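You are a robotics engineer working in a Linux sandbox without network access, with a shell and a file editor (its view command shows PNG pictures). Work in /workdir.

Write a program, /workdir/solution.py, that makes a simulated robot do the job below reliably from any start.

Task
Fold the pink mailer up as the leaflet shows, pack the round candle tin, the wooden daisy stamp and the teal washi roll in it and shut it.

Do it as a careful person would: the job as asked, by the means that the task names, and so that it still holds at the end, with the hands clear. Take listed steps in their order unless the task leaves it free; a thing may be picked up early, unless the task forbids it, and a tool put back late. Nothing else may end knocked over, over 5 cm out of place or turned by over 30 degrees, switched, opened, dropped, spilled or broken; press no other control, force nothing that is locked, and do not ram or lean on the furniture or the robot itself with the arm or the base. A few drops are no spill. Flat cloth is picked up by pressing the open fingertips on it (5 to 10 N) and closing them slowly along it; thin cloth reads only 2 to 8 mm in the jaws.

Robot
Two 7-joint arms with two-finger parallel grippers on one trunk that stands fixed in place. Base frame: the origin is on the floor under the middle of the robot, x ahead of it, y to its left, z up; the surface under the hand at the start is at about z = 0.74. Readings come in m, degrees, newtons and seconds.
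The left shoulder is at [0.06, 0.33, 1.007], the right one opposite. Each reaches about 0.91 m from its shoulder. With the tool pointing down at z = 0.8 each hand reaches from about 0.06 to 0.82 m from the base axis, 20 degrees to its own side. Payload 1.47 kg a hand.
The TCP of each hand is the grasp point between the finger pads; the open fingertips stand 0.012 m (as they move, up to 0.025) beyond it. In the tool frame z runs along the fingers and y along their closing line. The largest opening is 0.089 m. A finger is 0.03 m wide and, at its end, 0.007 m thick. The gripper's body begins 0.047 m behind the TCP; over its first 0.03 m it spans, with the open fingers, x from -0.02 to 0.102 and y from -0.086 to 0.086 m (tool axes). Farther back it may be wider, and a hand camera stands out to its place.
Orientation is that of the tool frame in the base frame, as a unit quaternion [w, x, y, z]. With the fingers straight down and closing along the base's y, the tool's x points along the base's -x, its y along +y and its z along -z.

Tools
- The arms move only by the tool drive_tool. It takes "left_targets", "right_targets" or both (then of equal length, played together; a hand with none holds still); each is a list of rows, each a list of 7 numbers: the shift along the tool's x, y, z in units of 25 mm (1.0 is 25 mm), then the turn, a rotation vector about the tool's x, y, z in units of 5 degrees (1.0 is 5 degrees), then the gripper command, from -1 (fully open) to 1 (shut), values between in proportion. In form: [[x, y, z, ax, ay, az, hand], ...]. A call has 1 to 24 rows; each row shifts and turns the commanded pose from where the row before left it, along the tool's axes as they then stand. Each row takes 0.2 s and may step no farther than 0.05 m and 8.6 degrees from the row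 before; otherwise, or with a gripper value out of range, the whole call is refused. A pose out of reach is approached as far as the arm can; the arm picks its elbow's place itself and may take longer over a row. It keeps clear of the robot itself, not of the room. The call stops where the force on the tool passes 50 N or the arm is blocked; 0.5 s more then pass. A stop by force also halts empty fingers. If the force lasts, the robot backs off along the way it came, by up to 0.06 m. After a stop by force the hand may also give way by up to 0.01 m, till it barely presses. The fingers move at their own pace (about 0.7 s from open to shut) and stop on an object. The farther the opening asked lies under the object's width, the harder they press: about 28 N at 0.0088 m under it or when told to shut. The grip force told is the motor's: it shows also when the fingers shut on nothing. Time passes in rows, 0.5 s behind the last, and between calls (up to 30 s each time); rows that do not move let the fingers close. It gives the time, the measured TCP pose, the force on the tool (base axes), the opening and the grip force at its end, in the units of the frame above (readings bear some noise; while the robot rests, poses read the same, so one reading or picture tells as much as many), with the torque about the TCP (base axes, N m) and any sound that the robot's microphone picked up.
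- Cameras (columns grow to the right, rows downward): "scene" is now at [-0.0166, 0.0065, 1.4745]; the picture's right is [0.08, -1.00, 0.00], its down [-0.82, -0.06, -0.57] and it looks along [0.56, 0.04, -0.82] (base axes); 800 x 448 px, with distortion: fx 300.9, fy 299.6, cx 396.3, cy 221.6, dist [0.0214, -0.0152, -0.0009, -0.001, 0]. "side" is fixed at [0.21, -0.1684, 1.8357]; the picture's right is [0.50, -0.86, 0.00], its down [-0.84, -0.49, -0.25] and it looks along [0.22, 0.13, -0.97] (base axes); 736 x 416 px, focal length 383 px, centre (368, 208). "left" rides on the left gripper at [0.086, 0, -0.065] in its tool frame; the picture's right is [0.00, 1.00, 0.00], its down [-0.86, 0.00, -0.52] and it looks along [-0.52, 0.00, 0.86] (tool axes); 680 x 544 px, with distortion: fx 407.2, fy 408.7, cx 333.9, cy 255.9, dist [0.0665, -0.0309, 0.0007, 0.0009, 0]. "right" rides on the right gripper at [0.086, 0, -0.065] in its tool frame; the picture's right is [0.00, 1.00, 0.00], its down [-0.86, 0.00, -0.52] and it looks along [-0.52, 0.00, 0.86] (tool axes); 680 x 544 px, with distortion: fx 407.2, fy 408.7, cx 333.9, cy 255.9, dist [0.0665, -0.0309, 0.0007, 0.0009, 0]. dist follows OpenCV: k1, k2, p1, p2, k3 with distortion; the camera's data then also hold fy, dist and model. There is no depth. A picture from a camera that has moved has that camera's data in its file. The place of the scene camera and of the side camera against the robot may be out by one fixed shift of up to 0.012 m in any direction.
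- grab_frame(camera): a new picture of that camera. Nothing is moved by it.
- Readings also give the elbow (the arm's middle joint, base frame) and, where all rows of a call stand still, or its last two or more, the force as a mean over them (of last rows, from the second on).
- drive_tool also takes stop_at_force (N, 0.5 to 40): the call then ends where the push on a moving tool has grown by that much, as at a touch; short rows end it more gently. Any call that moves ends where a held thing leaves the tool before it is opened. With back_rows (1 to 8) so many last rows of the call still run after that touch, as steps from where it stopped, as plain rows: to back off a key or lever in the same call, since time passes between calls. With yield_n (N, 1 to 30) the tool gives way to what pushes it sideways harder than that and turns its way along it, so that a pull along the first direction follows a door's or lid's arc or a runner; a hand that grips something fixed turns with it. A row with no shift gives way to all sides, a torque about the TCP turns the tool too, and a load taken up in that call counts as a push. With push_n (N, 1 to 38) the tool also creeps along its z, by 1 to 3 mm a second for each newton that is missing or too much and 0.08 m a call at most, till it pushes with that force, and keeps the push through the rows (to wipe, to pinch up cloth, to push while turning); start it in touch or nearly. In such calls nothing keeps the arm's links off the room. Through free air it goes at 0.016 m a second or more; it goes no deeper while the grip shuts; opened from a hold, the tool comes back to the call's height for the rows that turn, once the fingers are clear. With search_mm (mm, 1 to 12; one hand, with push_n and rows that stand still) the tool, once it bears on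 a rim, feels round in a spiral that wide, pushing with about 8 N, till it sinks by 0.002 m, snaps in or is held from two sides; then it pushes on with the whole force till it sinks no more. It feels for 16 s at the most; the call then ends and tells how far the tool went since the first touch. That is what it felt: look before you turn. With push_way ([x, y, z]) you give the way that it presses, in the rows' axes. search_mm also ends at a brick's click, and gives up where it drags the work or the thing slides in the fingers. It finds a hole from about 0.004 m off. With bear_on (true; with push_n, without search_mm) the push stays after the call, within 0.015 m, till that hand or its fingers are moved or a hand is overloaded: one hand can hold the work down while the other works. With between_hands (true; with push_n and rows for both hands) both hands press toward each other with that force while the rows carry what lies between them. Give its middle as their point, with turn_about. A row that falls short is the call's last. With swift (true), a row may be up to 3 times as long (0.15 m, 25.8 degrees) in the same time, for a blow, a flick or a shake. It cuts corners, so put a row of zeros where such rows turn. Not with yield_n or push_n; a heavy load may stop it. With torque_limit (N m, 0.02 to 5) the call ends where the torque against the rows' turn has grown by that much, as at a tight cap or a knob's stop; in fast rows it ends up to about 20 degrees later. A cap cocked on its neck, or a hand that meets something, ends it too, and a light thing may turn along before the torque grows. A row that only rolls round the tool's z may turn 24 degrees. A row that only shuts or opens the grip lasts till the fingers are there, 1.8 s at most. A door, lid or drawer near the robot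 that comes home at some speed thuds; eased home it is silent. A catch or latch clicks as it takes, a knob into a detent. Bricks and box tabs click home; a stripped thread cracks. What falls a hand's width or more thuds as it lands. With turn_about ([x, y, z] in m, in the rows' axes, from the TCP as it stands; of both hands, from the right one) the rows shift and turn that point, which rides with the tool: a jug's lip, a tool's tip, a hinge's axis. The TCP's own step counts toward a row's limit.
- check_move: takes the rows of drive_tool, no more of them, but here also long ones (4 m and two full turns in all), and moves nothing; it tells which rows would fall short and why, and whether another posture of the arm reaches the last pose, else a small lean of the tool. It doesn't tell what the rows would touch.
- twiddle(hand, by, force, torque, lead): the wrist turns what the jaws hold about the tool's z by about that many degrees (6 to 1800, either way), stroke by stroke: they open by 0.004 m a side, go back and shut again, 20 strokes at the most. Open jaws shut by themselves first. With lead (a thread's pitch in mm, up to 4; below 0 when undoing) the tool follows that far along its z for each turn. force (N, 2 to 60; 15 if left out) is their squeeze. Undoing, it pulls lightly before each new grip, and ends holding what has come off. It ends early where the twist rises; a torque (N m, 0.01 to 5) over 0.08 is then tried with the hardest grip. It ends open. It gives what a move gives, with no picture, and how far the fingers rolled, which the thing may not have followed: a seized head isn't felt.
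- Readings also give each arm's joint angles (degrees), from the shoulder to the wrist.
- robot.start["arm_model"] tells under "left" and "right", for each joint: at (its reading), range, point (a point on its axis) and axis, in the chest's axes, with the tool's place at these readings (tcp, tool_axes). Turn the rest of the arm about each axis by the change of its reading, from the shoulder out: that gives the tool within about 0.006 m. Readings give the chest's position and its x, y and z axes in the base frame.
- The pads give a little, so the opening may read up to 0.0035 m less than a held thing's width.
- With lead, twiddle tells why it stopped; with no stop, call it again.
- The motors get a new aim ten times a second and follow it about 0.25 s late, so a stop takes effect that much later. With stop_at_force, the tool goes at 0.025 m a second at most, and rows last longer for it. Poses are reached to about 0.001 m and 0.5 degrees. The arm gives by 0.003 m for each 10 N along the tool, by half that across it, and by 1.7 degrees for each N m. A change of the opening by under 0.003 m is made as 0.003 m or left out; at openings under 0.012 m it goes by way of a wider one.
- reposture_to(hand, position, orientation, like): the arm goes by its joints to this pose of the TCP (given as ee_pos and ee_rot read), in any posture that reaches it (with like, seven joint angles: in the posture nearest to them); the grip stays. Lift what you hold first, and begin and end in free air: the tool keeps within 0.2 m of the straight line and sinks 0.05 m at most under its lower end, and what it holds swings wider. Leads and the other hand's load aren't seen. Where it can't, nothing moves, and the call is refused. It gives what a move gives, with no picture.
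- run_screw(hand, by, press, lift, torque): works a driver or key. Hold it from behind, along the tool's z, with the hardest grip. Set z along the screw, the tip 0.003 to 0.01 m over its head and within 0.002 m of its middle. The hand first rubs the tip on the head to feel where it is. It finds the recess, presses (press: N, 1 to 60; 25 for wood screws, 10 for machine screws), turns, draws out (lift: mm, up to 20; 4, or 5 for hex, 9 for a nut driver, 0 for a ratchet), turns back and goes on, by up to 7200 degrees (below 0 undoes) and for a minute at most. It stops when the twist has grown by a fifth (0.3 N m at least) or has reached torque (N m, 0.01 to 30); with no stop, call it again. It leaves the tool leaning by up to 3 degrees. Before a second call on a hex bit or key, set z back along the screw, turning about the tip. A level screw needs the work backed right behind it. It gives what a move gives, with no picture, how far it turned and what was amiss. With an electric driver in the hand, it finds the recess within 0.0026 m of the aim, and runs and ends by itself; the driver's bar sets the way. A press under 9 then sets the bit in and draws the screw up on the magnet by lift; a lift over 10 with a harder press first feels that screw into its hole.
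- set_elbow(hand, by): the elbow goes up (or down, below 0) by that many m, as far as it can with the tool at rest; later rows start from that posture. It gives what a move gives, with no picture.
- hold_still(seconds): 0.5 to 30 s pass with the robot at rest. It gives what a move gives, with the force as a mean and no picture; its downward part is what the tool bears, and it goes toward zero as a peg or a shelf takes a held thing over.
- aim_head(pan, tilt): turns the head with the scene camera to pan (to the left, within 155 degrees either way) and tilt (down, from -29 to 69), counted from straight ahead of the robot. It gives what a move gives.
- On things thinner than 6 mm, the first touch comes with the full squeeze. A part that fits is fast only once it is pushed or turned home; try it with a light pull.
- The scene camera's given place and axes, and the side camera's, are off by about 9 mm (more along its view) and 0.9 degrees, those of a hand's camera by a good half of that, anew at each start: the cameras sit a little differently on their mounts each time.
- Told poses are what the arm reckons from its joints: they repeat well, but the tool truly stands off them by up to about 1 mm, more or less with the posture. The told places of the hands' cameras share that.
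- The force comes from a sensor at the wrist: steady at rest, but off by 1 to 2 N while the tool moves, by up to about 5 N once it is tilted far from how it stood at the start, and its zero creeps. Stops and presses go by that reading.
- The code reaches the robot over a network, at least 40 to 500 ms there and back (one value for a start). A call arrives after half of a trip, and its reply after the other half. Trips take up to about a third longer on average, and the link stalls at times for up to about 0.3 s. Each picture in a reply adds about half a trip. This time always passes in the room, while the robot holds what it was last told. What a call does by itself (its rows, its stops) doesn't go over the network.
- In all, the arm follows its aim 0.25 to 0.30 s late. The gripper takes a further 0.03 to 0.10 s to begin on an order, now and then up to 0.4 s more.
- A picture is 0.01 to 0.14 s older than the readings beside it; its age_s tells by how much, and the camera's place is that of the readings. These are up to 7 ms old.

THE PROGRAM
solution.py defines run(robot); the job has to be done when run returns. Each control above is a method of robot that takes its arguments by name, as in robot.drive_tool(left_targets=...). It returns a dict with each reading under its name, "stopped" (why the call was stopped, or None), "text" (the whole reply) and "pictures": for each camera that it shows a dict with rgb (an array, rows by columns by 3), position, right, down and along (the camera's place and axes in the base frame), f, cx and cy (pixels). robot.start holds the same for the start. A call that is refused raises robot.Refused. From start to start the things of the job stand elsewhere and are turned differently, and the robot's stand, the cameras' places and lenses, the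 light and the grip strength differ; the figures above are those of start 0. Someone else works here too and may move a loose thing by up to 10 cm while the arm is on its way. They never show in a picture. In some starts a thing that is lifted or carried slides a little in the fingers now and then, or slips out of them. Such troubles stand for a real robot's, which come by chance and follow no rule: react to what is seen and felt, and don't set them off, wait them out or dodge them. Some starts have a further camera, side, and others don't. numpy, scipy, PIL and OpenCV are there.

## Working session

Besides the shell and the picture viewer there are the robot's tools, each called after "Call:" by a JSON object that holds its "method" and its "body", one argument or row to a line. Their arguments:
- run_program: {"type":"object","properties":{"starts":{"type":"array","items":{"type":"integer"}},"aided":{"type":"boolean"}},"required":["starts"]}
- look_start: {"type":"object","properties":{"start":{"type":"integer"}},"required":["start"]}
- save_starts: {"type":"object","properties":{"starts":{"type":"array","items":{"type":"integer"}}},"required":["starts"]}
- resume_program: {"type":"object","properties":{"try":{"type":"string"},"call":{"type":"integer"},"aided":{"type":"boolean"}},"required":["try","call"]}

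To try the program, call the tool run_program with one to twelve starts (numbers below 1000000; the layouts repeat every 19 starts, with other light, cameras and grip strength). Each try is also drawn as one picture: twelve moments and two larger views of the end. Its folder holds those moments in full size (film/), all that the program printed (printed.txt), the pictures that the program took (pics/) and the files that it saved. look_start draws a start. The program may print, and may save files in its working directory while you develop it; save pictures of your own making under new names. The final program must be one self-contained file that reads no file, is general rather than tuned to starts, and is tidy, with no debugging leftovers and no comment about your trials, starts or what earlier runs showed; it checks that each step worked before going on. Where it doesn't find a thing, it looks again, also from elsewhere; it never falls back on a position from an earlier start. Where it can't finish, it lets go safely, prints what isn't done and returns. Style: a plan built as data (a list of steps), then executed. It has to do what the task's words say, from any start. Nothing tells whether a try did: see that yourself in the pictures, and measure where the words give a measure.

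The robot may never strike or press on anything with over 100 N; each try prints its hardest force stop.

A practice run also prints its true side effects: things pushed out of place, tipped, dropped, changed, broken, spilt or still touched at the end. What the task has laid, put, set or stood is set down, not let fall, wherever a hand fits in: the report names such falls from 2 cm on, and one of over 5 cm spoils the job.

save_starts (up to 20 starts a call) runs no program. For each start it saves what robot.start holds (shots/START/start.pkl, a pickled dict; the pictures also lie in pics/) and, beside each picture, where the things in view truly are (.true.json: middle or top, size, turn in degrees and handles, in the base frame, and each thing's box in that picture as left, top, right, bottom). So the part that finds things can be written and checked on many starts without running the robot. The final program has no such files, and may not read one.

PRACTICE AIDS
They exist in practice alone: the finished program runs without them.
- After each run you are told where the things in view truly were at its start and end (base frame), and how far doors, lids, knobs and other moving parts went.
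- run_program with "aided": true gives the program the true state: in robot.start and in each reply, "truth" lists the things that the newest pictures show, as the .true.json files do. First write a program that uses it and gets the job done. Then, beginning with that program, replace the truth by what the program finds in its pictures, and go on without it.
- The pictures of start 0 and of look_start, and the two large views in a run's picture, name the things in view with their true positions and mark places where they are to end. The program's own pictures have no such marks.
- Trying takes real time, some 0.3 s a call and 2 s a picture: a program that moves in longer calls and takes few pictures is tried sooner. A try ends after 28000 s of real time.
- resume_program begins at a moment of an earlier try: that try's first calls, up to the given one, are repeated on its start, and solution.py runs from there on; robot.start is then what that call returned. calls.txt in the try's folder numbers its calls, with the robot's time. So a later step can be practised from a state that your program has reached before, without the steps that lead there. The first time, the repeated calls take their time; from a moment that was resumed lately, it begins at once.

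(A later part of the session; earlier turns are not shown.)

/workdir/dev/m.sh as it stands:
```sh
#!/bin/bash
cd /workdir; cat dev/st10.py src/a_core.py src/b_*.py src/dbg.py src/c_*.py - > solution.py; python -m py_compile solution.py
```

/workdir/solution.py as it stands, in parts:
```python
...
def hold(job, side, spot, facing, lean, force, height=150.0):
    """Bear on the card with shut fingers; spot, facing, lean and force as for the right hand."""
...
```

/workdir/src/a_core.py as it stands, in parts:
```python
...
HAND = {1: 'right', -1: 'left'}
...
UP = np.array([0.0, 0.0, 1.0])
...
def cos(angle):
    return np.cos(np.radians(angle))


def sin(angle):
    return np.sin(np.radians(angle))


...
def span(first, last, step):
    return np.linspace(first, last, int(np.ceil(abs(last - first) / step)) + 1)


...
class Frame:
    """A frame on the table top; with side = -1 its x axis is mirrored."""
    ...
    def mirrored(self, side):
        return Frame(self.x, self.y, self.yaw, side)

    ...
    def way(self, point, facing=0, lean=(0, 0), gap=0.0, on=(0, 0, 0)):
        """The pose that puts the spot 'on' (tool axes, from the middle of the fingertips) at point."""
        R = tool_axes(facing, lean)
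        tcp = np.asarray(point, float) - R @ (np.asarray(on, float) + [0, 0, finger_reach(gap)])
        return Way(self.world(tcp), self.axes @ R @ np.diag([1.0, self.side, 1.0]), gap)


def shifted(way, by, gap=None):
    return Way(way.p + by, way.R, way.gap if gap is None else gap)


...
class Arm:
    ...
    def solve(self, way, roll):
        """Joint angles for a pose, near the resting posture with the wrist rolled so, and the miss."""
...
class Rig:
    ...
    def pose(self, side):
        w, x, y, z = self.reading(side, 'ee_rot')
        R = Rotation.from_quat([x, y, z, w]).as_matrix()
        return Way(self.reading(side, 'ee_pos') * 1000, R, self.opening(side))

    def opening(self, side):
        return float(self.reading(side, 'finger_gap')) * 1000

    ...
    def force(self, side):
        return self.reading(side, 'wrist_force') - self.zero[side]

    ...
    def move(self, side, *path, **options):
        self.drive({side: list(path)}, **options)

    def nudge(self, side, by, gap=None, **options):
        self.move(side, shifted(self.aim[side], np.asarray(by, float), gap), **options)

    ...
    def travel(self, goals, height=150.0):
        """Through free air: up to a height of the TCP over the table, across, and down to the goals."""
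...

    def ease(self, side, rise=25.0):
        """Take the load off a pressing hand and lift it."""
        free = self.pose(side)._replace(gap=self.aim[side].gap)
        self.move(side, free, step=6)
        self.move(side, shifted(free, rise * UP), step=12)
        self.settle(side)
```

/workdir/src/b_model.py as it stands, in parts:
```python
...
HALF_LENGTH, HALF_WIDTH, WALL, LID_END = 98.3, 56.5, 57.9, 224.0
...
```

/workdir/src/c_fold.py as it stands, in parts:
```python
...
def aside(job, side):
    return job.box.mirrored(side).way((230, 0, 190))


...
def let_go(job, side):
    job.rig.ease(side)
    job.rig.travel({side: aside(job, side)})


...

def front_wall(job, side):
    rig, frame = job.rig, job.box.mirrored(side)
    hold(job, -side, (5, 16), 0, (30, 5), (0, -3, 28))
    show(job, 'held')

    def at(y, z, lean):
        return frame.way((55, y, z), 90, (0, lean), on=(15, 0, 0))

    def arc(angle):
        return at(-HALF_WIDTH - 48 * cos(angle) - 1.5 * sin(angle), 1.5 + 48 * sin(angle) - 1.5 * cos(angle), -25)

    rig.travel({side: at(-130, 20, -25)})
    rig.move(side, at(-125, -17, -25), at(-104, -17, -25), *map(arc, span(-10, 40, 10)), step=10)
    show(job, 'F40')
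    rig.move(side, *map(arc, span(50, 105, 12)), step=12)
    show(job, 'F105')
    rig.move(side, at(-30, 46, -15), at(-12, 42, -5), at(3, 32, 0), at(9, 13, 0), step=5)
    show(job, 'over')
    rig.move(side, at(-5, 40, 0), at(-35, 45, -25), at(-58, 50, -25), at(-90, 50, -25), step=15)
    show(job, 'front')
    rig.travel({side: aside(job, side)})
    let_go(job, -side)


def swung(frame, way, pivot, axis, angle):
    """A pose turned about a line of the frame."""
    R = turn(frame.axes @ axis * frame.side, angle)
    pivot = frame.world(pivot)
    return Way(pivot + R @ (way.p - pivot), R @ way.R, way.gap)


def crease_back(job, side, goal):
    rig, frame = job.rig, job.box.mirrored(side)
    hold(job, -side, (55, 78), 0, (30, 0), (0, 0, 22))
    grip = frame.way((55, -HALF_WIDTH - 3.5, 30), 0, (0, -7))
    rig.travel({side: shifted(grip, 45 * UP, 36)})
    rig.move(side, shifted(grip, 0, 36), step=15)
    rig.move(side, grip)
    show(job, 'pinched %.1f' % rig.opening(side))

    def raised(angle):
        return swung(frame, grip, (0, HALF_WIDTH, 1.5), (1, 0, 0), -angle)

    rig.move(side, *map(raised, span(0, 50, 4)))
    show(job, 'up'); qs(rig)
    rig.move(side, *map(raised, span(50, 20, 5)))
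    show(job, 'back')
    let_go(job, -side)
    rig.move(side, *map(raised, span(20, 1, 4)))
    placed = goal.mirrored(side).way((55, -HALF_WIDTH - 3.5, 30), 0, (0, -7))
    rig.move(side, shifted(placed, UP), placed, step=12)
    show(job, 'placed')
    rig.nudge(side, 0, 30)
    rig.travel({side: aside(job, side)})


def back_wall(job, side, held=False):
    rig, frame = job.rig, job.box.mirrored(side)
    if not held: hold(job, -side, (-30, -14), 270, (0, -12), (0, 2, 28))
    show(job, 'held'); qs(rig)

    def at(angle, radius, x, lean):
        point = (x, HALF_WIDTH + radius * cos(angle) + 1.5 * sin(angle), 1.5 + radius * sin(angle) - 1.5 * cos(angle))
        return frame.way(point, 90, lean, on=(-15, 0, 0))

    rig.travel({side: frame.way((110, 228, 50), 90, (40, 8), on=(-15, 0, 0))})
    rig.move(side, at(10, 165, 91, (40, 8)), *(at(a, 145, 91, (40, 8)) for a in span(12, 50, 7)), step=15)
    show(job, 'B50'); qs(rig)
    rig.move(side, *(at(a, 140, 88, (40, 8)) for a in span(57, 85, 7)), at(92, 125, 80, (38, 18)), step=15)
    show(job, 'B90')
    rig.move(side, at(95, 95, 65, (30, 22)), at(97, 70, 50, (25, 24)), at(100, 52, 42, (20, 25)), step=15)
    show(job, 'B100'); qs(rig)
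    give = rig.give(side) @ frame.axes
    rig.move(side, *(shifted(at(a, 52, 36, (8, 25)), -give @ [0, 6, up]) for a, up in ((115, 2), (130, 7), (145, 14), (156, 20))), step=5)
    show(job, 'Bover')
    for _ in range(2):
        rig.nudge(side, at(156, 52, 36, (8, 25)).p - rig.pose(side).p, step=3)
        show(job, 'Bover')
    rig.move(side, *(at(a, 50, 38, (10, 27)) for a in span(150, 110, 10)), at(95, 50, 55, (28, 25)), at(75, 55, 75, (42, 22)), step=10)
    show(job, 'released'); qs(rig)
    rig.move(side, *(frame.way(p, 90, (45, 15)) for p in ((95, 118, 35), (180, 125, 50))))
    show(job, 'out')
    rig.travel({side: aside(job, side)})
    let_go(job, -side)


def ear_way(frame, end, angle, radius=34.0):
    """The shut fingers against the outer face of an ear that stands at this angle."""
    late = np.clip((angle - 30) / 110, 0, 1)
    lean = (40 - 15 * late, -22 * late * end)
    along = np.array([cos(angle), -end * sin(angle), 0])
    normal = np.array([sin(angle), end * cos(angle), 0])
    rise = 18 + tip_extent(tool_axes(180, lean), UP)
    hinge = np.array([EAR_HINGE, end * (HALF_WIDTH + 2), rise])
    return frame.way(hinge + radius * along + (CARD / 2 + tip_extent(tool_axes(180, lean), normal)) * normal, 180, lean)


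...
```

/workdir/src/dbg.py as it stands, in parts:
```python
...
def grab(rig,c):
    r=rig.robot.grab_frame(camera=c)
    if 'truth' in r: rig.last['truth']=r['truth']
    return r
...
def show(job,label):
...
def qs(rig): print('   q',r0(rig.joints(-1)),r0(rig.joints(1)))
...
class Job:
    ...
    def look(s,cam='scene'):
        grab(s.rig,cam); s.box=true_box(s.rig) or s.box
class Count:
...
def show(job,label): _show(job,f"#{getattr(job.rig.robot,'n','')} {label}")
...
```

Call:
{"method": "resume_program", "body": {
  "try": "039_start10",
  "call": 88,
  "aided": true
}}

```text
start 10: the program ran to its end; ended at 246 s after 24 calls; force stops 0; side effects: wj mailer is still touched; picture: runs/050_start10/film.png
truly, at the start (base frame, m): pink mailer middle [0.484, -0.014, 0.741], turned -90.0 degrees; round candle tin middle [0.559, -0.463, 0.751], turned 125.0 degrees; pink mailer inside top [0.488, -0.014, 0.743], turned -90.0 degrees; wooden daisy stamp middle [0.558, 0.318, 0.749], turned 98.0 degrees; washi roll middle [0.74, -0.199, 0.748], turned 161.0 degrees; pink mailer left outer wall middle [0.483, 0.114, 0.741], turned to -0.0 degrees (shut 90.0, open 0.0); pink mailer left wall top middle [0.483, 0.146, 0.741], turned to 0.0 degrees (shut 90.0, open 0.0); pink mailer left front ear middle [0.399, 0.106, 0.741], turned to -0.0 degrees (shut 90.0, open 0.0); pink mailer left inner wall middle [0.483, 0.178, 0.741], turned to 0.0 degrees (shut 90.0, open 0.0); pink mailer right inner wall middle [0.485, -0.205, 0.741], turned to 0.0 degrees (shut 90.0, open 0.0); washi roll middle [0.47, 0.26, 0.748], turned 0.0 degrees; pink mailer left back ear middle [0.567, 0.106, 0.741], turned to 0.0 degrees (shut 90.0, open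 0.0); pink mailer right wall top middle [0.484, -0.174, 0.741], turned to 0.0 degrees (shut 90.0, open 0.0); pink mailer right front ear middle [0.4, -0.134, 0.741], turned to -0.0 degrees (shut 90.0, open 0.0); pink mailer front wall middle [0.399, -0.014, 0.741], turned to 0.0 degrees (shut 90.0, open 0.0); pink mailer right outer wall middle [0.484, -0.141, 0.741], turned to -0.0 degrees (shut 90.0, open 0.0)
truly, at the end (base frame, m): pink mailer middle [0.474, -0.032, 0.741], turned -92.0 degrees; round candle tin middle [0.559, -0.463, 0.751], turned 125.0 degrees; pink mailer inside top [0.478, -0.032, 0.743], turned -92.0 degrees; wooden daisy stamp middle [0.558, 0.318, 0.749], turned 98.0 degrees; washi roll middle [0.74, -0.199, 0.748], turned 161.0 degrees; pink mailer right inner wall middle [0.471, -0.142, 0.808], turned to 63.7 degrees (shut 90.0, open 0.0); pink mailer right wall top middle [0.47, -0.166, 0.791], turned to 34.0 degrees (shut 90.0, open 0.0); pink mailer front wall middle [0.413, -0.03, 0.77], turned to 81.0 degrees (shut 90.0, open 0.0); pink mailer left outer wall middle [0.478, 0.096, 0.742], turned to 0.0 degrees (shut 90.0, open 0.0); pink mailer right front ear middle [0.435, -0.126, 0.773], turned to 88.2 degrees (shut 90.0, open 0.0); pink mailer back wall middle [0.537, -0.033, 0.77], turned to 78.4 degrees (shut 90.0, open 0.0); pink mailer right back ear middle [0.509, -0.128, 0.774], turned to 88.0 degrees (shut 90.0, open 0.0); pink mailer right outer wall middle [0.471, -0.148, 0.764], turned to 51.7 degrees (shut 90.0, open 0.0); pink mailer left front ear middle [0.402, 0.085, 0.767], turned to -36.2 degrees (shut 90.0, open 0.0); pink mailer left back ear middle [0.551, 0.083, 0.766], turned to -28.1 degrees (shut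 90.0, open 0.0); pink mailer right lid wing middle [0.577, -0.143, 0.84], turned to 1.2 degrees (shut 90.0, open 0.0)
truly, parts that move: pink mailer left outer wall turns from 90 (shut) to 0 (open) degrees: -0 at the start, -0 to -0 on the way, 0 at the end; pink mailer left wall top turns from 90 (shut) to 0 (open) degrees: 0 at the start, 0 to 0 on the way, 0 at the end; pink mailer left front ear turns from 90 (shut) to 0 (open) degrees: -0 at the start, -36.2 to -0 on the way, -36.2 at the end; pink mailer left inner wall turns from 90 (shut) to 0 (open) degrees: 0 at the start, 0 to 0 on the way, -0 at the end; pink mailer right inner wall turns from 90 (shut) to 0 (open) degrees: 0 at the start, 0 to 121.2 on the way, 63.7 at the end; pink mailer left back ear turns from 90 (shut) to 0 (open) degrees: 0 at the start, -28.2 to 0 on the way, -28.1 at the end; pink mailer right wall top turns from 90 (shut) to 0 (open) degrees: 0 at the start, 0 to 67.7 on the way, 34 at the end; pink mailer right front ear turns from 90 (shut) to 0 (open) degrees: -0 at the start, -0 to 118.7 on the way, 88.2 at the end
#88 start | F=80 B=78 eLF=-36 eRF=81 eLB=-28 eRB=94 lid=-31 | ([0, 0, 1], 0.0, 0) L[-43, -2, 8][0, 0, 27]
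   prise [218.0, 0.0, 0.3] 0.0 [6.8, -1.2, 1.4]
#94 prised | oR=2 tR=5 iR=5 |  L[-43, -2, 8][0, 0, 27] R[232, 0, 14][8, 1, 0]
top [0.0, 1.7, 16.3] [199.7, -1.7, 51.3] [0.3, 0.5, -0.2]
set [0.0, 1.7, 16.3] [237.3, 0.1, 7.6] [-0.1, 0.2, 0.1]
under [18.2, 10.0, 27.1] [179.1, 0.3, 24.1] [2.9, 0.6, -0.3]
up [75.3, 7.8, 22.9] [121.6, -0.2, 65.2] [1.5, 0.7, 0.2]
#99 rolled | eRF=86 oR=74 tR=7 iR=22 |  L[-43, -2, 8][0, 0, 27] R[116, 0, 74][1, 0, 0]
#100 160 | eRF=119 eRB=109 oR=94 tR=25 iR=37 |  L[-43, -2, 8][0, 0, 27] R[94, 1, 60][3, -1, 5]
#101 162 | eRF=110 eRB=104 |  L[-43, -2, 8][0, 0, 27] R[95, 1, 60][0, -1, 6]
#102 175 | eRF=104 eRB=101 tR=38 |  L[-43, -2, 8][0, 1, 27] R[94, 1, 57][0, -1, 7]
#103 190 | eRF=95 eRB=97 oR=91 tR=61 |  L[-43, -2, 8][1, 0, 27] R[93, 1, 51][0, -1, 7]
#104 (102, 37, 35) 30.4 | eRF=104 eRB=102 tR=68 iR=40 |  L[-43, -2, 8][0, 0, 28] R[88, 1, 49][2, 1, 6]
#105 (102, 35, 22) 30.4 | eRF=99 eRB=98 tR=64 iR=63 |  L[-43, -2, 8][1, 0, 27] R[84, 0, 43][0, 0, 4]
#106 (101, 31, 12) 30.4 | eRF=96 eRB=96 tR=62 iR=76 |  L[-43, -2, 8][1, 0, 27] R[83, 0, 36][0, 0, 3]
#107 (100, 24, 0) 30.9 | eRF=95 eRB=95 tR=59 iR=90 |  L[-43, -2, 8][1, 0, 26] R[84, -1, 26][2, 0, 4]
#108 17.2 | eRF=89 eRB=90 oR=89 iR=110 |  L[-43, -2, 8][0, 0, 27] R[91, 0, 25][-2, 1, 1]
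#109 9.2 | B=80 iR=121 |  L[-43, -2, 8][0, 0, 27] R[95, -1, 24][0, -1, 3]
#110 open | tR=51 iR=114 |  L[-43, -2, 8][0, 0, 27] R[94, 0, 23][-1, 0, 0]
#112 up | B=78 eRB=88 oR=52 tR=34 iR=64 |  L[-43, -2, 8][0, 0, 28] R[94, -1, 84][0, 0, 0]
```

```bash
cd /workdir; dev/m.sh <<'E'
@guarded
def run(robot):
    job=Job(Count(robot,102)); rig=job.rig; frame=job.box.mirrored(1); side=1; show(job,'start')
    rig.aim[1]=rig.aim[1]._replace(gap=30)
    give=rig.give(1)
    def on_wall(o,t,i,d,lean,f=6,gap=30):
        a=o+t+i
        x=HALF_LENGTH+58*cos(o)+6.9*cos(o+t)+d*cos(a)+3*sin(a); z=1.45+58*sin(o)+6.9*sin(o+t)+d*sin(a)-3*cos(a)
        return shifted(frame.way((x,0,z),90,(lean,-8),gap,on=(0,-gap/2-3.2,0)), -f*give@frame.axes@[sin(a),0,-cos(a)])
    def around(x, z, lean, gap=30):
        return frame.way((x, 0, z), 90, (lean, -8), gap, on=(0, gap / 2, 0))
    for p in ((86,52,37,12,45),(70,62,37,12,45),(50,70,37,12,45),(30,80,37,12,45),(22,100,37,12,40),(18,115,37,12,35),(30,80,30,12,40,3),(60,70,25,12,45,2),(86,70,25,12,45,2)):
        rig.move(1,on_wall(*p),step=4); show(job,p)
    for p in ((102, 37, 35), (102, 35, 22), (101, 31, 12), (100, 24, 0)):
        rig.move(side, around(*p), step=5, swing=5)
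        show(job, f'{p} {rig.opening(side):.1f}')
    rig.move(side, *(around(100, 24, 0, g) for g in (26, 22, 18, 14)))
    show(job, f'{rig.opening(side):.1f}')
    rig.move(side, around(95, 24, 0, 0))
    show(job, f'{rig.opening(side):.1f}')
    rig.nudge(side, 0, 26); show(job, 'open')
    rig.nudge(side, 60 * UP); grab(rig, HAND[side]); show(job, 'up')
E
```

```text
(no output)
```

Call:
{"method": "resume_program", "body": {
  "try": "050_start10",
  "call": 102,
  "aided": true
}}

```text
start 10: the program ran to its end; ended at 266 s after 17 calls; force stops 0; side effects: wj mailer is still touched; wj mailer right inner is still touched; picture: runs/051_start10/film.png
truly, at the start (base frame, m): pink mailer middle [0.484, -0.014, 0.741], turned -90.0 degrees; round candle tin middle [0.559, -0.463, 0.751], turned 125.0 degrees; pink mailer inside top [0.488, -0.014, 0.743], turned -90.0 degrees; wooden daisy stamp middle [0.558, 0.318, 0.749], turned 98.0 degrees; washi roll middle [0.74, -0.199, 0.748], turned 161.0 degrees; pink mailer left outer wall middle [0.483, 0.114, 0.741], turned to -0.0 degrees (shut 90.0, open 0.0); pink mailer left wall top middle [0.483, 0.146, 0.741], turned to 0.0 degrees (shut 90.0, open 0.0); pink mailer left front ear middle [0.399, 0.106, 0.741], turned to -0.0 degrees (shut 90.0, open 0.0); pink mailer left inner wall middle [0.483, 0.178, 0.741], turned to 0.0 degrees (shut 90.0, open 0.0); pink mailer right inner wall middle [0.485, -0.205, 0.741], turned to 0.0 degrees (shut 90.0, open 0.0); washi roll middle [0.47, 0.26, 0.748], turned 0.0 degrees; pink mailer left back ear middle [0.567, 0.106, 0.741], turned to 0.0 degrees (shut 90.0, open 0.0); pink mailer right wall top middle [0.484, -0.174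, 0.741], turned to 0.0 degrees (shut 90.0, open 0.0); pink mailer right front ear middle [0.4, -0.134, 0.741], turned to -0.0 degrees (shut 90.0, open 0.0); pink mailer front wall middle [0.399, -0.014, 0.741], turned to 0.0 degrees (shut 90.0, open 0.0); pink mailer right outer wall middle [0.484, -0.141, 0.741], turned to -0.0 degrees (shut 90.0, open 0.0)
truly, at the end (base frame, m): pink mailer middle [0.474, -0.031, 0.741], turned -92.0 degrees; round candle tin middle [0.559, -0.463, 0.751], turned 125.0 degrees; pink mailer inside top [0.478, -0.031, 0.743], turned -92.0 degrees; wooden daisy stamp middle [0.558, 0.318, 0.749], turned 98.0 degrees; washi roll middle [0.74, -0.199, 0.748], turned 161.0 degrees; pink mailer right inner wall middle [0.471, -0.134, 0.816], turned to 18.8 degrees (shut 90.0, open 0.0); pink mailer right wall top middle [0.47, -0.157, 0.795], turned to 61.6 degrees (shut 90.0, open 0.0); pink mailer front wall middle [0.414, -0.029, 0.77], turned to 82.9 degrees (shut 90.0, open 0.0); pink mailer right front ear middle [0.436, -0.124, 0.772], turned to 92.0 degrees (shut 90.0, open 0.0); pink mailer right outer wall middle [0.471, -0.144, 0.767], turned to 59.5 degrees (shut 90.0, open 0.0); pink mailer left outer wall middle [0.478, 0.096, 0.742], turned to 0.0 degrees (shut 90.0, open 0.0); pink mailer right back ear middle [0.509, -0.125, 0.774], turned to 93.8 degrees (shut 90.0, open 0.0); pink mailer back wall middle [0.536, -0.033, 0.77], turned to 78.2 degrees (shut 90.0, open 0.0); pink mailer left front ear middle [0.403, 0.086, 0.767], turned to -36.2 degrees (shut 90.0, open 0.0); pink mailer left back ear middle [0.551, 0.084, 0.766], turned to -28.1 degrees (shut 90.0, open 0.0); pink mailer right lid wing middle [0.577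, -0.142, 0.839], turned to 1.2 degrees (shut 90.0, open 0.0)
truly, parts that move: pink mailer left outer wall turns from 90 (shut) to 0 (open) degrees: -0 at the start, -0 to -0 on the way, 0 at the end; pink mailer left wall top turns from 90 (shut) to 0 (open) degrees: 0 at the start, 0 to 0 on the way, 0 at the end; pink mailer left front ear turns from 90 (shut) to 0 (open) degrees: -0 at the start, -36.2 to -0 on the way, -36.2 at the end; pink mailer left inner wall turns from 90 (shut) to 0 (open) degrees: 0 at the start, 0 to 0 on the way, -0 at the end; pink mailer right inner wall turns from 90 (shut) to 0 (open) degrees: 0 at the start, 0 to 38.3 on the way, 18.8 at the end; pink mailer left back ear turns from 90 (shut) to 0 (open) degrees: 0 at the start, -28.2 to 0 on the way, -28.1 at the end; pink mailer right wall top turns from 90 (shut) to 0 (open) degrees: 0 at the start, 0 to 107.5 on the way, 61.6 at the end; pink mailer right front ear turns from 90 (shut) to 0 (open) degrees: -0 at the start, -0 to 125.2 on the way, 92 at the end
#102 start | F=80 B=78 eLF=-36 eRF=104 eLB=-28 eRB=101 oR=92 tR=38 iR=38 | ([0, 0, 1], 0.0, 0) L[-43, -2, 8][0, 1, 27] R[94, 1, 57][0, -1, 8]
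#103 (86, 52, 37, 12, 45) | eRF=92 eRB=94 oR=85 tR=68 iR=36 |  L[-43, -2, 8][0, 0, 27] R[99, 1, 52][-1, 0, 7]
#104 (70, 62, 37, 12, 45) | eRB=84 oR=69 tR=73 iR=32 |  L[-43, -2, 8][1, 0, 27] R[115, 1, 51][0, 0, 9]
#105 (50, 70, 37, 12, 45) | eRB=77 oR=46 tR=84 iR=28 |  L[-43, -2, 8][0, 0, 27] R[137, 1, 43][2, 2, 5]
#106 (30, 80, 37, 12, 45) | oR=25 tR=90 |  L[-43, -2, 8][0, 0, 28] R[152, 0, 29][2, 1, 3]
#107 (22, 100, 37, 12, 40) | eRB=79 oR=14 tR=101 |  L[-43, -2, 8][1, 0, 27] R[156, 0, 20][3, 2, 2]
#108 (18, 115, 37, 12, 35) | oR=5 tR=108 |  L[-43, -2, 8][0, 0, 28] R[156, 0, 14][3, 0, 2]
#109 (30, 80, 30, 12, 40, 3) | oR=25 tR=86 iR=26 |  L[-43, -2, 8][1, 0, 27] R[155, 0, 32][1, -1, 1]
#110 (60, 70, 25, 12, 45, 2) | eRB=84 oR=54 tR=83 |  L[-43, -2, 8][1, 1, 26] R[129, 0, 48][1, -1, 1]
#111 (86, 70, 25, 12, 45, 2) | F=84 B=84 eRF=125 eRB=133 oR=81 iR=19 |  L[-43, -2, 8][0, 0, 27] R[101, 0, 50][3, -2, 6]
#112 (102, 37, 35) 31.3 | F=88 B=91 eRF=123 eRB=150 oR=90 tR=86 iR=13 |  L[-43, -2, 8][1, 1, 27] R[94, 0, 50][6, -5, 18]
#113 (102, 35, 22) 34.0 | tR=89 iR=10 |  L[-43, -2, 8][1, 1, 26] R[85, 1, 53][-2, -9, 32]
#114 (101, 31, 12) 35.3 | F=83 B=82 eRF=92 eRB=113 oR=84 tR=83 iR=15 |  L[-43, -2, 8][0, 0, 27] R[92, 3, 35][6, 2, 9]
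#115 (100, 24, 0) 34.4 | B=84 eRB=122 oR=90 tR=78 iR=19 |  L[-43, -2, 8][1, 1, 27] R[90, 3, 26][4, 1, 12]
#116 33.2 | eRB=115 oR=88 tR=73 iR=29 |  L[-43, -2, 8][0, 0, 27] R[93, 3, 26][-2, 3, 7]
#117 33.2 | B=82 eRB=112 iR=31 |  L[-43, -2, 8][0, 0, 27] R[94, 3, 26][-3, 3, 9]
#118 open |  |  L[-43, -2, 8][0, 0, 27] R[95, 2, 26][2, -1, 0]
TROUBLE a move fell short: stopped in row 2 (right hand): the held thing left the tool; the commanded pose is now the measured one
```

```bash
cd /workdir; dev/m.sh <<'E'
@guarded
def run(robot):
    job=Job(Count(robot,108)); rig=job.rig; frame=job.box.mirrored(1); side=1; show(job,'start')
    rig.aim[1]=rig.aim[1]._replace(gap=30)
    def around(x, z, lean, gap=30):
        return frame.way((x, 0, z), 90, (lean, -8), gap, on=(0, gap / 2, 0))
    rig.move(1,around(200,30,35),around(215,30,35,0)); show(job,'free')
    rig.move(1,around(190,9,40,0),around(165,12,42,0),around(150,22,45,0),step=8); show(job,'a')
    rig.move(1,*(around(HALF_LENGTH+5+48*cos(a),48*sin(a)-4,50,0) for a in span(45,85,10)),step=8); show(job,'b')
    rig.move(1,around(110,48,50,6),around(109,51,50,12),around(105,51,50,20),around(102,48,50,30),step=3); show(job,'c')
    for p in ((102,42,42),(102, 37, 32), (102, 35, 22), (101, 31, 12), (100, 24, 0)):
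        rig.move(side, around(*p), step=5, swing=5)
        show(job, f'{p} {rig.opening(side):.1f}')
    rig.move(side, *(around(100, 24, 0, g) for g in (26, 22, 18, 14)))
    show(job, f'{rig.opening(side):.1f}')
    rig.move(side, around(95, 24, 0, 0))
    show(job, f'{rig.opening(side):.1f}')
    rig.nudge(side, 0, 26); show(job, 'open')
    rig.nudge(side, 60 * UP); grab(rig, HAND[side]); show(job, 'up')
E
```

```text
(no output)
```

Call:
{"method": "resume_program", "body": {
  "try": "051_start10",
  "call": 108,
  "aided": true
}}

```text
start 10: the program ran to its end; ended at 266 s after 14 calls; force stops 0; side effects: wj mailer is still touched; picture: runs/052_start10/film.png
truly, at the start (base frame, m): pink mailer middle [0.484, -0.014, 0.741], turned -90.0 degrees; round candle tin middle [0.559, -0.463, 0.751], turned 125.0 degrees; pink mailer inside top [0.488, -0.014, 0.743], turned -90.0 degrees; wooden daisy stamp middle [0.558, 0.318, 0.749], turned 98.0 degrees; washi roll middle [0.74, -0.199, 0.748], turned 161.0 degrees; pink mailer left outer wall middle [0.483, 0.114, 0.741], turned to -0.0 degrees (shut 90.0, open 0.0); pink mailer left wall top middle [0.483, 0.146, 0.741], turned to 0.0 degrees (shut 90.0, open 0.0); pink mailer left front ear middle [0.399, 0.106, 0.741], turned to -0.0 degrees (shut 90.0, open 0.0); pink mailer left inner wall middle [0.483, 0.178, 0.741], turned to 0.0 degrees (shut 90.0, open 0.0); pink mailer right inner wall middle [0.485, -0.205, 0.741], turned to 0.0 degrees (shut 90.0, open 0.0); washi roll middle [0.47, 0.26, 0.748], turned 0.0 degrees; pink mailer left back ear middle [0.567, 0.106, 0.741], turned to 0.0 degrees (shut 90.0, open 0.0); pink mailer right wall top middle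 [0.484, -0.174, 0.741], turned to 0.0 degrees (shut 90.0, open 0.0); pink mailer right front ear middle [0.4, -0.134, 0.741], turned to -0.0 degrees (shut 90.0, open 0.0); pink mailer front wall middle [0.399, -0.014, 0.741], turned to 0.0 degrees (shut 90.0, open 0.0); pink mailer right outer wall middle [0.484, -0.141, 0.741], turned to -0.0 degrees (shut 90.0, open 0.0)
truly, at the end (base frame, m): pink mailer middle [0.474, -0.032, 0.741], turned -92.0 degrees; round candle tin middle [0.559, -0.463, 0.751], turned 125.0 degrees; pink mailer inside top [0.478, -0.032, 0.743], turned -92.0 degrees; wooden daisy stamp middle [0.558, 0.318, 0.749], turned 98.0 degrees; washi roll middle [0.74, -0.199, 0.748], turned 161.0 degrees; pink mailer right inner wall middle [0.471, -0.138, 0.801], turned to 60.5 degrees (shut 90.0, open 0.0); pink mailer right wall top middle [0.47, -0.166, 0.789], turned to 52.8 degrees (shut 90.0, open 0.0); pink mailer front wall middle [0.414, -0.03, 0.77], turned to 81.9 degrees (shut 90.0, open 0.0); pink mailer left outer wall middle [0.478, 0.096, 0.742], turned to 0.0 degrees (shut 90.0, open 0.0); pink mailer right front ear middle [0.436, -0.126, 0.772], turned to 87.7 degrees (shut 90.0, open 0.0); pink mailer back wall middle [0.537, -0.033, 0.77], turned to 78.4 degrees (shut 90.0, open 0.0); pink mailer right back ear middle [0.509, -0.129, 0.774], turned to 86.2 degrees (shut 90.0, open 0.0); pink mailer right outer wall middle [0.471, -0.149, 0.764], turned to 50.0 degrees (shut 90.0, open 0.0); pink mailer left front ear middle [0.403, 0.086, 0.767], turned to -36.2 degrees (shut 90.0, open 0.0); pink mailer left back ear middle [0.551, 0.083, 0.766], turned to -28.1 degrees (shut 90.0, open 0.0); pink mailer left wall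 top middle [0.479, 0.128, 0.742], turned to 0.0 degrees (shut 90.0, open 0.0)
truly, parts that move: pink mailer left outer wall turns from 90 (shut) to 0 (open) degrees: -0 at the start, -0 to -0 on the way, 0 at the end; pink mailer left wall top turns from 90 (shut) to 0 (open) degrees: 0 at the start, 0 to 0 on the way, 0 at the end; pink mailer left front ear turns from 90 (shut) to 0 (open) degrees: -0 at the start, -36.2 to -0 on the way, -36.2 at the end; pink mailer left inner wall turns from 90 (shut) to 0 (open) degrees: 0 at the start, 0 to 0 on the way, 0 at the end; pink mailer right inner wall turns from 90 (shut) to 0 (open) degrees: 0 at the start, 0 to 115.1 on the way, 60.5 at the end; pink mailer left back ear turns from 90 (shut) to 0 (open) degrees: 0 at the start, -28.1 to 0 on the way, -28.1 at the end; pink mailer right wall top turns from 90 (shut) to 0 (open) degrees: 0 at the start, 0 to 107.5 on the way, 52.8 at the end; pink mailer right front ear turns from 90 (shut) to 0 (open) degrees: -0 at the start, -0 to 105.5 on the way, 87.7 at the end
#108 start | F=80 B=78 eLF=-36 eRF=92 eLB=-28 eRB=79 oR=5 tR=108 iR=28 | ([0, 0, 1], 0.0, 0) L[-43, -2, 8][0, 0, 28] R[156, 0, 14][3, 0, 2]
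#109 free | oR=22 tR=55 iR=18 lid=-31 |  L[-43, -2, 8][0, 0, 28] R[214, -2, 29][-1, 0, 0]
#110 a | oR=29 tR=67 |  L[-43, -2, 8][1, 0, 27] R[152, -1, 22][5, -2, 2]
#111 b | eRB=88 oR=84 tR=55 |  L[-43, -2, 8][1, 0, 27] R[107, -1, 43][2, 1, -1]
#112 c | eRB=94 oR=86 tR=57 |  L[-43, -2, 8][0, 0, 27] R[92, -2, 59][2, 0, -1]
#113 (102, 42, 42) 30.9 | tR=74 iR=23 |  L[-43, -2, 8][0, 0, 27] R[90, -2, 52][1, 0, 2]
#114 (102, 37, 32) 31.5 | eRF=106 eRB=104 oR=93 tR=66 iR=42 |  L[-43, -2, 8][1, 1, 26] R[87, -1, 49][1, -3, 10]
#115 (102, 35, 22) 30.9 | eRF=96 eRB=97 iR=60 |  L[-43, -2, 8][0, 0, 27] R[85, -1, 43][0, -1, 4]
#116 (101, 31, 12) 30.9 | eRF=94 eRB=94 oR=90 iR=72 |  L[-43, -2, 8][1, 0, 27] R[84, -1, 36][-1, -1, 3]
#117 (100, 24, 0) 29.6 | B=80 eRF=92 eRB=92 iR=86 |  L[-43, -2, 8][0, 0, 27] R[84, -1, 25][3, 0, 5]
#118 15.1 | eRF=89 eRB=89 tR=64 iR=107 |  L[-43, -2, 8][0, 0, 27] R[92, -1, 24][0, 1, 2]
#119 9.7 | iR=115 |  L[-43, -2, 8][0, 0, 27] R[94, -1, 23][1, 1, 2]
#120 open | B=82 iR=103 |  L[-43, -2, 8][0, 0, 27] R[94, -2, 22][-1, -1, 0]
#122 up | B=78 eRF=88 eRB=86 oR=50 tR=53 iR=60 |  L[-43, -2, 8][0, 0, 27] R[94, -1, 82][0, 0, 0]
```

```bash
cd /workdir; python - <<'E'
s=open('src/a_core.py').read()
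s=s.replace('''    def ease(self''','''    def insist(self, side, way, most=30.0):
        """Reach a pose against a load of up to most N, making up for the give of the arm."""
        self.move(side, way, step=5)
        for _ in range(3):
            short = way.p - self.pose(side).p
            spare = most - np.linalg.norm(self.force(side))
            if np.linalg.norm(short) < 1.0 or spare < 2.0:
                return
            self.nudge(side, short * min(1.0, spare / np.linalg.norm(np.linalg.solve(self.give(side), short))), step=3)

    def dwell(self, seconds):
        self.last = self.robot.hold_still(seconds=seconds)

    def ease(self''')
open('src/a_core.py','w').write(s)
E
tail -5 runs/031_start10/solution.py; tail -8 runs/034_start10/solution.py; tail -8 runs/039_start10/solution.py; cat runs/031_start10/printed.txt | cut -c1-200
dev/m.sh <<'E'
@guarded
def run(robot):
    job=Job(Count(robot,26)); rig=job.rig; side=1; frame=job.box.mirrored(side); show(job,'start')
    hold(job, -side, (5, 16), 0, (30, 5), (0, -3, 28))
    def at(y, z, lean):
        return frame.way((55, y, z), 90, (0, lean), on=(15, 0, 0))
    def back():
        rig.move(side, at(-5, 40, 0), at(-35, 45, -25), at(-58, 50, -25), at(-80, 50, -25), step=15); grab(rig,'scene'); show(job,'rest')
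    rig.travel({side: at(-90, 50, -25)})
    for z,t in ((20,0),(20,10),(12,0),(12,10),(8,3)):
        rig.move(side,at(-58,48,-25), at(-30, 46, -15), at(-12, 42, -5), at(3, 32, 0), step=10)
        rig.insist(side,at(9,z,0)); show(job,f'over {z} {t}')
        if t: rig.dwell(t)
        back()
E
```

```text
    rig.travel({s:aside(job,s) for s in HAND})
    job.look(); print(job.box.x,job.box.y,job.box.yaw)
    front_wall(job,1)
    job.look(); show(job,'F')
    back_wall(job,1)
    grab(rig, 'side')
    rig.move(side, *(at(a, 50, 35, 35) for a in span(160, 70, 10)), step=10)
    show(job, 'released')
def run(robot):
    job=Job(Count(robot,26)); rig=job.rig; job.look()
    crease_back(job,1,Frame(480,-30,-90))
    job.look(); show(job,'creased')
    back_wall(job,1)
@guarded
def run(robot):
    job=Job(Count(robot,43)); rig=job.rig; job.look(); job.box=Frame(479,-31,-91)
    back_wall(job,1)
    job.look(); show(job,'free')
    hold(job,-1,(42,0),0,(25,0),(0,0,28)); show(job,'held')
    ear(job,1,-1); ear(job,1,1)
    rig.travel({1:aside(job,1)}); job.look(); show(job,'ears')
shoved |  | ([15, -39, 2], 0.0, 0) L[-147, 24, 0][-2, 1, -1] R[178, -104, 0][2, -1, 0]
445.0 -30.0 -90.0
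held |  | ([0, 0, 1], 0.0, 0) L[-6, 14, 10][-1, -3, 29]
F40 | F=42 | ([0, 0, 1], 0.0, 0) L[-6, 15, 10][-1, -3, 28] R[57, -111, 23][0, -3, -4]
F105 | F=103 | ([0, 0, 1], 0.0, 0) L[-6, 15, 10][-1, -3, 28] R[56, -61, 41][-1, -4, 1]
over | F=161 eLF=-76 eRF=-76 | ([0, 2, 1], 1.0, 0) L[-6, 16, 10][1, -1, 26] R[54, -5, 21][1, -4, 16]
front | F=83 eLF=-36 eRF=-36 | ([0, 2, 1], 1.0, 0) L[-6, 16, 10][0, -2, 28] R[57, -104, 43][0, 0, 0]
F | eLF=-36 eRF=-36 | ([0, 0, 2], 0.0, 0)
held | F=83 eLF=-36 eRF=-36 | ([0, 0, 1], 0.0, 0) L[19, -17, 6][0, -1, 28]
   q [45, 24, 2, 125, -31, 23, -104] [12, -14, -2, 134, 0, 60, 101]
   prise -0.4 [0.1, -0.2, 0.1] [4.8, 7.5, 0.5]
prised | F=83 eLF=-36 eRF=-36 | ([0, 0, 1], 0.0, 0) L[19, -17, 6][0, -1, 28] R[111, 117, 137][0, 0, 0]
lifted | F=83 eLF=-36 eRF=-36 | ([0, 0, 1], 0.0, 0) L[19, -17, 6][0, -1, 28] R[115, 128, 156][0, 0, 0]
   q [45, 24, 2, 125, -31, 23, -104] [17, 13, 5, 111, -8, 50, 44]
```

Call:
{"method": "resume_program", "body": {
  "try": "031_start10",
  "call": 26,
  "aided": true
}}

```text
start 10: the program ran to its end; ended at 145 s after 38 calls; force stops 0; side effects: wj mailer is still touched; picture: runs/053_start10/film.png
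truly, at the start (base frame, m): pink mailer middle [0.484, -0.014, 0.741], turned -90.0 degrees; round candle tin middle [0.559, -0.463, 0.751], turned 125.0 degrees; pink mailer inside top [0.488, -0.014, 0.743], turned -90.0 degrees; wooden daisy stamp middle [0.558, 0.318, 0.749], turned 98.0 degrees; washi roll middle [0.74, -0.199, 0.748], turned 161.0 degrees; pink mailer left outer wall middle [0.483, 0.114, 0.741], turned to -0.0 degrees (shut 90.0, open 0.0); pink mailer left wall top middle [0.483, 0.146, 0.741], turned to 0.0 degrees (shut 90.0, open 0.0); pink mailer left front ear middle [0.399, 0.106, 0.741], turned to -0.0 degrees (shut 90.0, open 0.0); pink mailer left inner wall middle [0.483, 0.178, 0.741], turned to 0.0 degrees (shut 90.0, open 0.0); pink mailer right inner wall middle [0.485, -0.205, 0.741], turned to 0.0 degrees (shut 90.0, open 0.0); washi roll middle [0.47, 0.26, 0.748], turned 0.0 degrees; pink mailer left back ear middle [0.567, 0.106, 0.741], turned to 0.0 degrees (shut 90.0, open 0.0); pink mailer right wall top middle [0.484, -0.174, 0.741], turned to 0.0 degrees (shut 90.0, open 0.0); pink mailer right front ear middle [0.4, -0.134, 0.741], turned to -0.0 degrees (shut 90.0, open 0.0); pink mailer front wall middle [0.399, -0.014, 0.741], turned to 0.0 degrees (shut 90.0, open 0.0); pink mailer right outer wall middle [0.484, -0.141, 0.741], turned to -0.0 degrees (shut 90.0, open 0.0)
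truly, at the end (base frame, m): pink mailer middle [0.448, -0.03, 0.741], turned -89.0 degrees; round candle tin middle [0.559, -0.463, 0.751], turned 125.0 degrees; pink mailer inside top [0.452, -0.03, 0.743], turned -89.0 degrees; wooden daisy stamp middle [0.558, 0.318, 0.749], turned 98.0 degrees; washi roll middle [0.74, -0.199, 0.748], turned 161.0 degrees; pink mailer front wall middle [0.395, -0.031, 0.77], turned to 97.1 degrees (shut 90.0, open 0.0); pink mailer right front ear middle [0.38, -0.144, 0.771], turned to -45.3 degrees (shut 90.0, open 0.0); pink mailer back wall middle [0.534, -0.028, 0.741], turned to 0.0 degrees (shut 90.0, open 0.0); pink mailer left outer wall middle [0.446, 0.098, 0.742], turned to 0.0 degrees (shut 90.0, open 0.0); pink mailer left back ear middle [0.53, 0.092, 0.742], turned to 0.0 degrees (shut 90.0, open 0.0); pink mailer left front ear middle [0.375, 0.081, 0.771], turned to -45.3 degrees (shut 90.0, open 0.0); pink mailer right outer wall middle [0.451, -0.157, 0.742], turned to 0.1 degrees (shut 90.0, open 0.0); pink mailer left wall top middle [0.445, 0.13, 0.742], turned to 0.0 degrees (shut 90.0, open 0.0); pink mailer right back ear middle [0.535, -0.148, 0.742], turned to 0.1 degrees (shut 90.0, open 0.0); pink mailer lid middle [0.618, -0.026, 0.741], turned to -0.0 degrees (shut 90.0, open 0.0); pink mailer right wall top middle [0.452, -0.19, 0.742], turned to 0.0 degrees (shut 90.0, open 0.0)
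truly, parts that move: pink mailer left outer wall turns from 90 (shut) to 0 (open) degrees: -0 at the start, -0 to -0 on the way, 0 at the end; pink mailer left wall top turns from 90 (shut) to 0 (open) degrees: 0 at the start, 0 to 0 on the way, 0 at the end; pink mailer left front ear turns from 90 (shut) to 0 (open) degrees: -0 at the start, -78.9 to -0 on the way, -45.3 at the end; pink mailer left inner wall turns from 90 (shut) to 0 (open) degrees: 0 at the start, 0 to 0 on the way, 0 at the end; pink mailer right inner wall turns from 90 (shut) to 0 (open) degrees: 0 at the start, 0 to 0 on the way, -0 at the end; pink mailer left back ear turns from 90 (shut) to 0 (open) degrees: 0 at the start, 0 to 0 on the way, 0 at the end; pink mailer right wall top turns from 90 (shut) to 0 (open) degrees: 0 at the start, 0 to 0 on the way, 0 at the end; pink mailer right front ear turns from 90 (shut) to 0 (open) degrees: -0 at the start, -78.9 to -0 on the way, -45.3 at the end
#26 start | eLF=-36 eRF=-36 | ([0, 0, 2], 0.0, 0)
#36 over 20 0 | F=161 eLF=-78 eRF=-78 | ([0, 1, 1], 0.0, 0) L[-7, 14, 10][0, -3, 28] R[55, -5, 21][2, -5, 14]
#38 rest | F=92 eLF=-41 eRF=-41 |  L[-7, 14, 10][0, -3, 28] R[55, -94, 43][0, 0, 0]
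#43 over 20 10 | F=161 eLF=-78 eRF=-78 |  L[-7, 14, 10][0, -3, 28] R[55, -5, 21][4, -6, 16]
#46 rest | F=96 eLF=-45 eRF=-45 |  L[-7, 14, 10][0, -3, 28] R[55, -94, 43][0, 0, 0]
#50 over 12 0 | F=162 eLF=-79 eRF=-79 |  L[-7, 14, 10][0, -2, 27] R[55, -7, 20][7, -11, 27]
#52 rest | F=97 eLF=-45 eRF=-45 |  L[-7, 15, 10][0, -3, 28] R[55, -94, 43][0, 0, 0]
#56 over 12 10 | F=162 eLF=-79 eRF=-79 |  L[-7, 15, 10][0, -2, 27] R[54, -7, 20][5, -12, 27]
#59 rest | F=97 eLF=-45 eRF=-45 |  L[-7, 15, 10][0, -3, 29] R[56, -95, 43][0, 0, 0]
#61 over 8 3 | F=162 eLF=-79 eRF=-79 |  L[-7, 15, 10][0, -2, 27] R[54, -6, 20][4, -11, 26]
#64 rest | F=97 eLF=-45 eRF=-45 |  L[-7, 15, 10][1, -2, 27] R[56, -94, 43][0, 0, 0]
```

```bash
cd /workdir; python - <<'E'
s=open('src/c_fold.py').read()
a=s.index('def front_wall('); b=s.index('def swung(')
s=s[:a]+'''def front_wall(job, side):
    rig, frame = job.rig, job.box.mirrored(side)
    hold(job, -side, (5, 16), 0, (30, 5), (0, -3, 28))

    def at(y, z, lean):
        return frame.way((55, y, z), 90, (0, lean), on=(15, 0, 0))

    def arc(angle):
        return at(-HALF_WIDTH - 48 * cos(angle) - 1.5 * sin(angle), 1.5 + 48 * sin(angle) - 1.5 * cos(angle), -25)

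    rig.travel({side: at(-130, 20, -25)})
    rig.move(side, at(-125, -17, -25), at(-104, -17, -25), *map(arc, span(-10, 105, 11)), step=12)
    for _ in range(2):
        rig.move(side, at(-30, 46, -15), at(-12, 42, -5), at(3, 32, 0), step=10)
        rig.insist(side, at(9, 20, 0), 20)
        show(job, 'over')
        rig.move(side, at(-5, 40, 0), at(-35, 45, -25), at(-60, 49, -25), step=15)
    rig.move(side, at(-90, 50, -25), step=15)
    show(job, 'front')
    rig.travel({side: aside(job, side)})
    let_go(job, -side)


'''+s[b:]
s=s.replace("(55, -HALF_WIDTH - 3.5, 30), 0, (0, -7))","(55, -HALF_WIDTH, 30))")
s=s.replace("""    show(job, 'up'); qs(rig)
    rig.move(side, *map(raised, span(50, 20, 5)))
    show(job, 'back')
""","""    show(job, 'up')
    rig.move(side, *map(raised, span(50, 20, 5)))
""")
a=s.index('def back_wall('); b=s.index('def ear_way(')
s=s[:a]+'''def back_wall(job, side):
    rig, frame = job.rig, job.box.mirrored(side)
    hold(job, -side, (-30, -13), 270, (0, -20), (0, 2, 28))
    show(job, 'held'); job.look(); frame = job.box.mirrored(side)

    def at(angle, radius, x, lean):
        point = (x, HALF_WIDTH + radius * cos(angle) + 1.5 * sin(angle), 1.5 + radius * sin(angle) - 1.5 * cos(angle))
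        return frame.way(point, 90, lean, on=(-15, 0, 0))

    rig.travel({side: frame.way((110, 228, 50), 90, (40, 8), on=(-15, 0, 0))})
    rig.move(side, at(10, 165, 91, (40, 8)), *(at(a, 145, 91, (40, 8)) for a in span(12, 50, 7)),
             *(at(a, 140, 88, (40, 8)) for a in span(57, 85, 7)), at(92, 125, 80, (38, 18)),
             at(95, 95, 65, (30, 22)), at(97, 70, 50, (25, 24)), at(100, 52, 42, (20, 25)), step=15)
    show(job, 'B100')
    give = rig.give(side) @ frame.axes
    for _ in range(2):
        rig.move(side, *(shifted(at(a, 52, 36, (8, 25)), -give @ [0, 5, up]) for a, up in ((115, 2), (130, 6), (145, 10))), step=8)
        rig.insist(side, at(161, 52, 36, (8, 25)), 26)
        show(job, 'Bover')
        rig.dwell(3)
        rig.move(side, *(at(a, 50, 38, (10, 27)) for a in span(150, 100, 10)), step=10)
    rig.move(side, at(95, 50, 55, (28, 25)), at(75, 55, 75, (42, 22)), step=10)
    show(job, 'released')
    rig.move(side, *(frame.way(p, 90, (45, 15)) for p in ((95, 118, 35), (180, 125, 50))))
    rig.travel({side: aside(job, side)})
    let_go(job, -side)


'''+s[b:]
open('src/c_fold.py','w').write(s)
E
dev/m.sh <<'E'
@guarded
def run(robot):
    job=Job(Count(robot,12)); rig=job.rig; job.look()
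    front_wall(job,1); job.look(); show(job,'F')
    crease_back(job,1,Frame(480,-30,-90)); job.box=Frame(479,-31,-90)
    back_wall(job,1); job.look(); show(job,'B')
E
```

```text
(no output)
```

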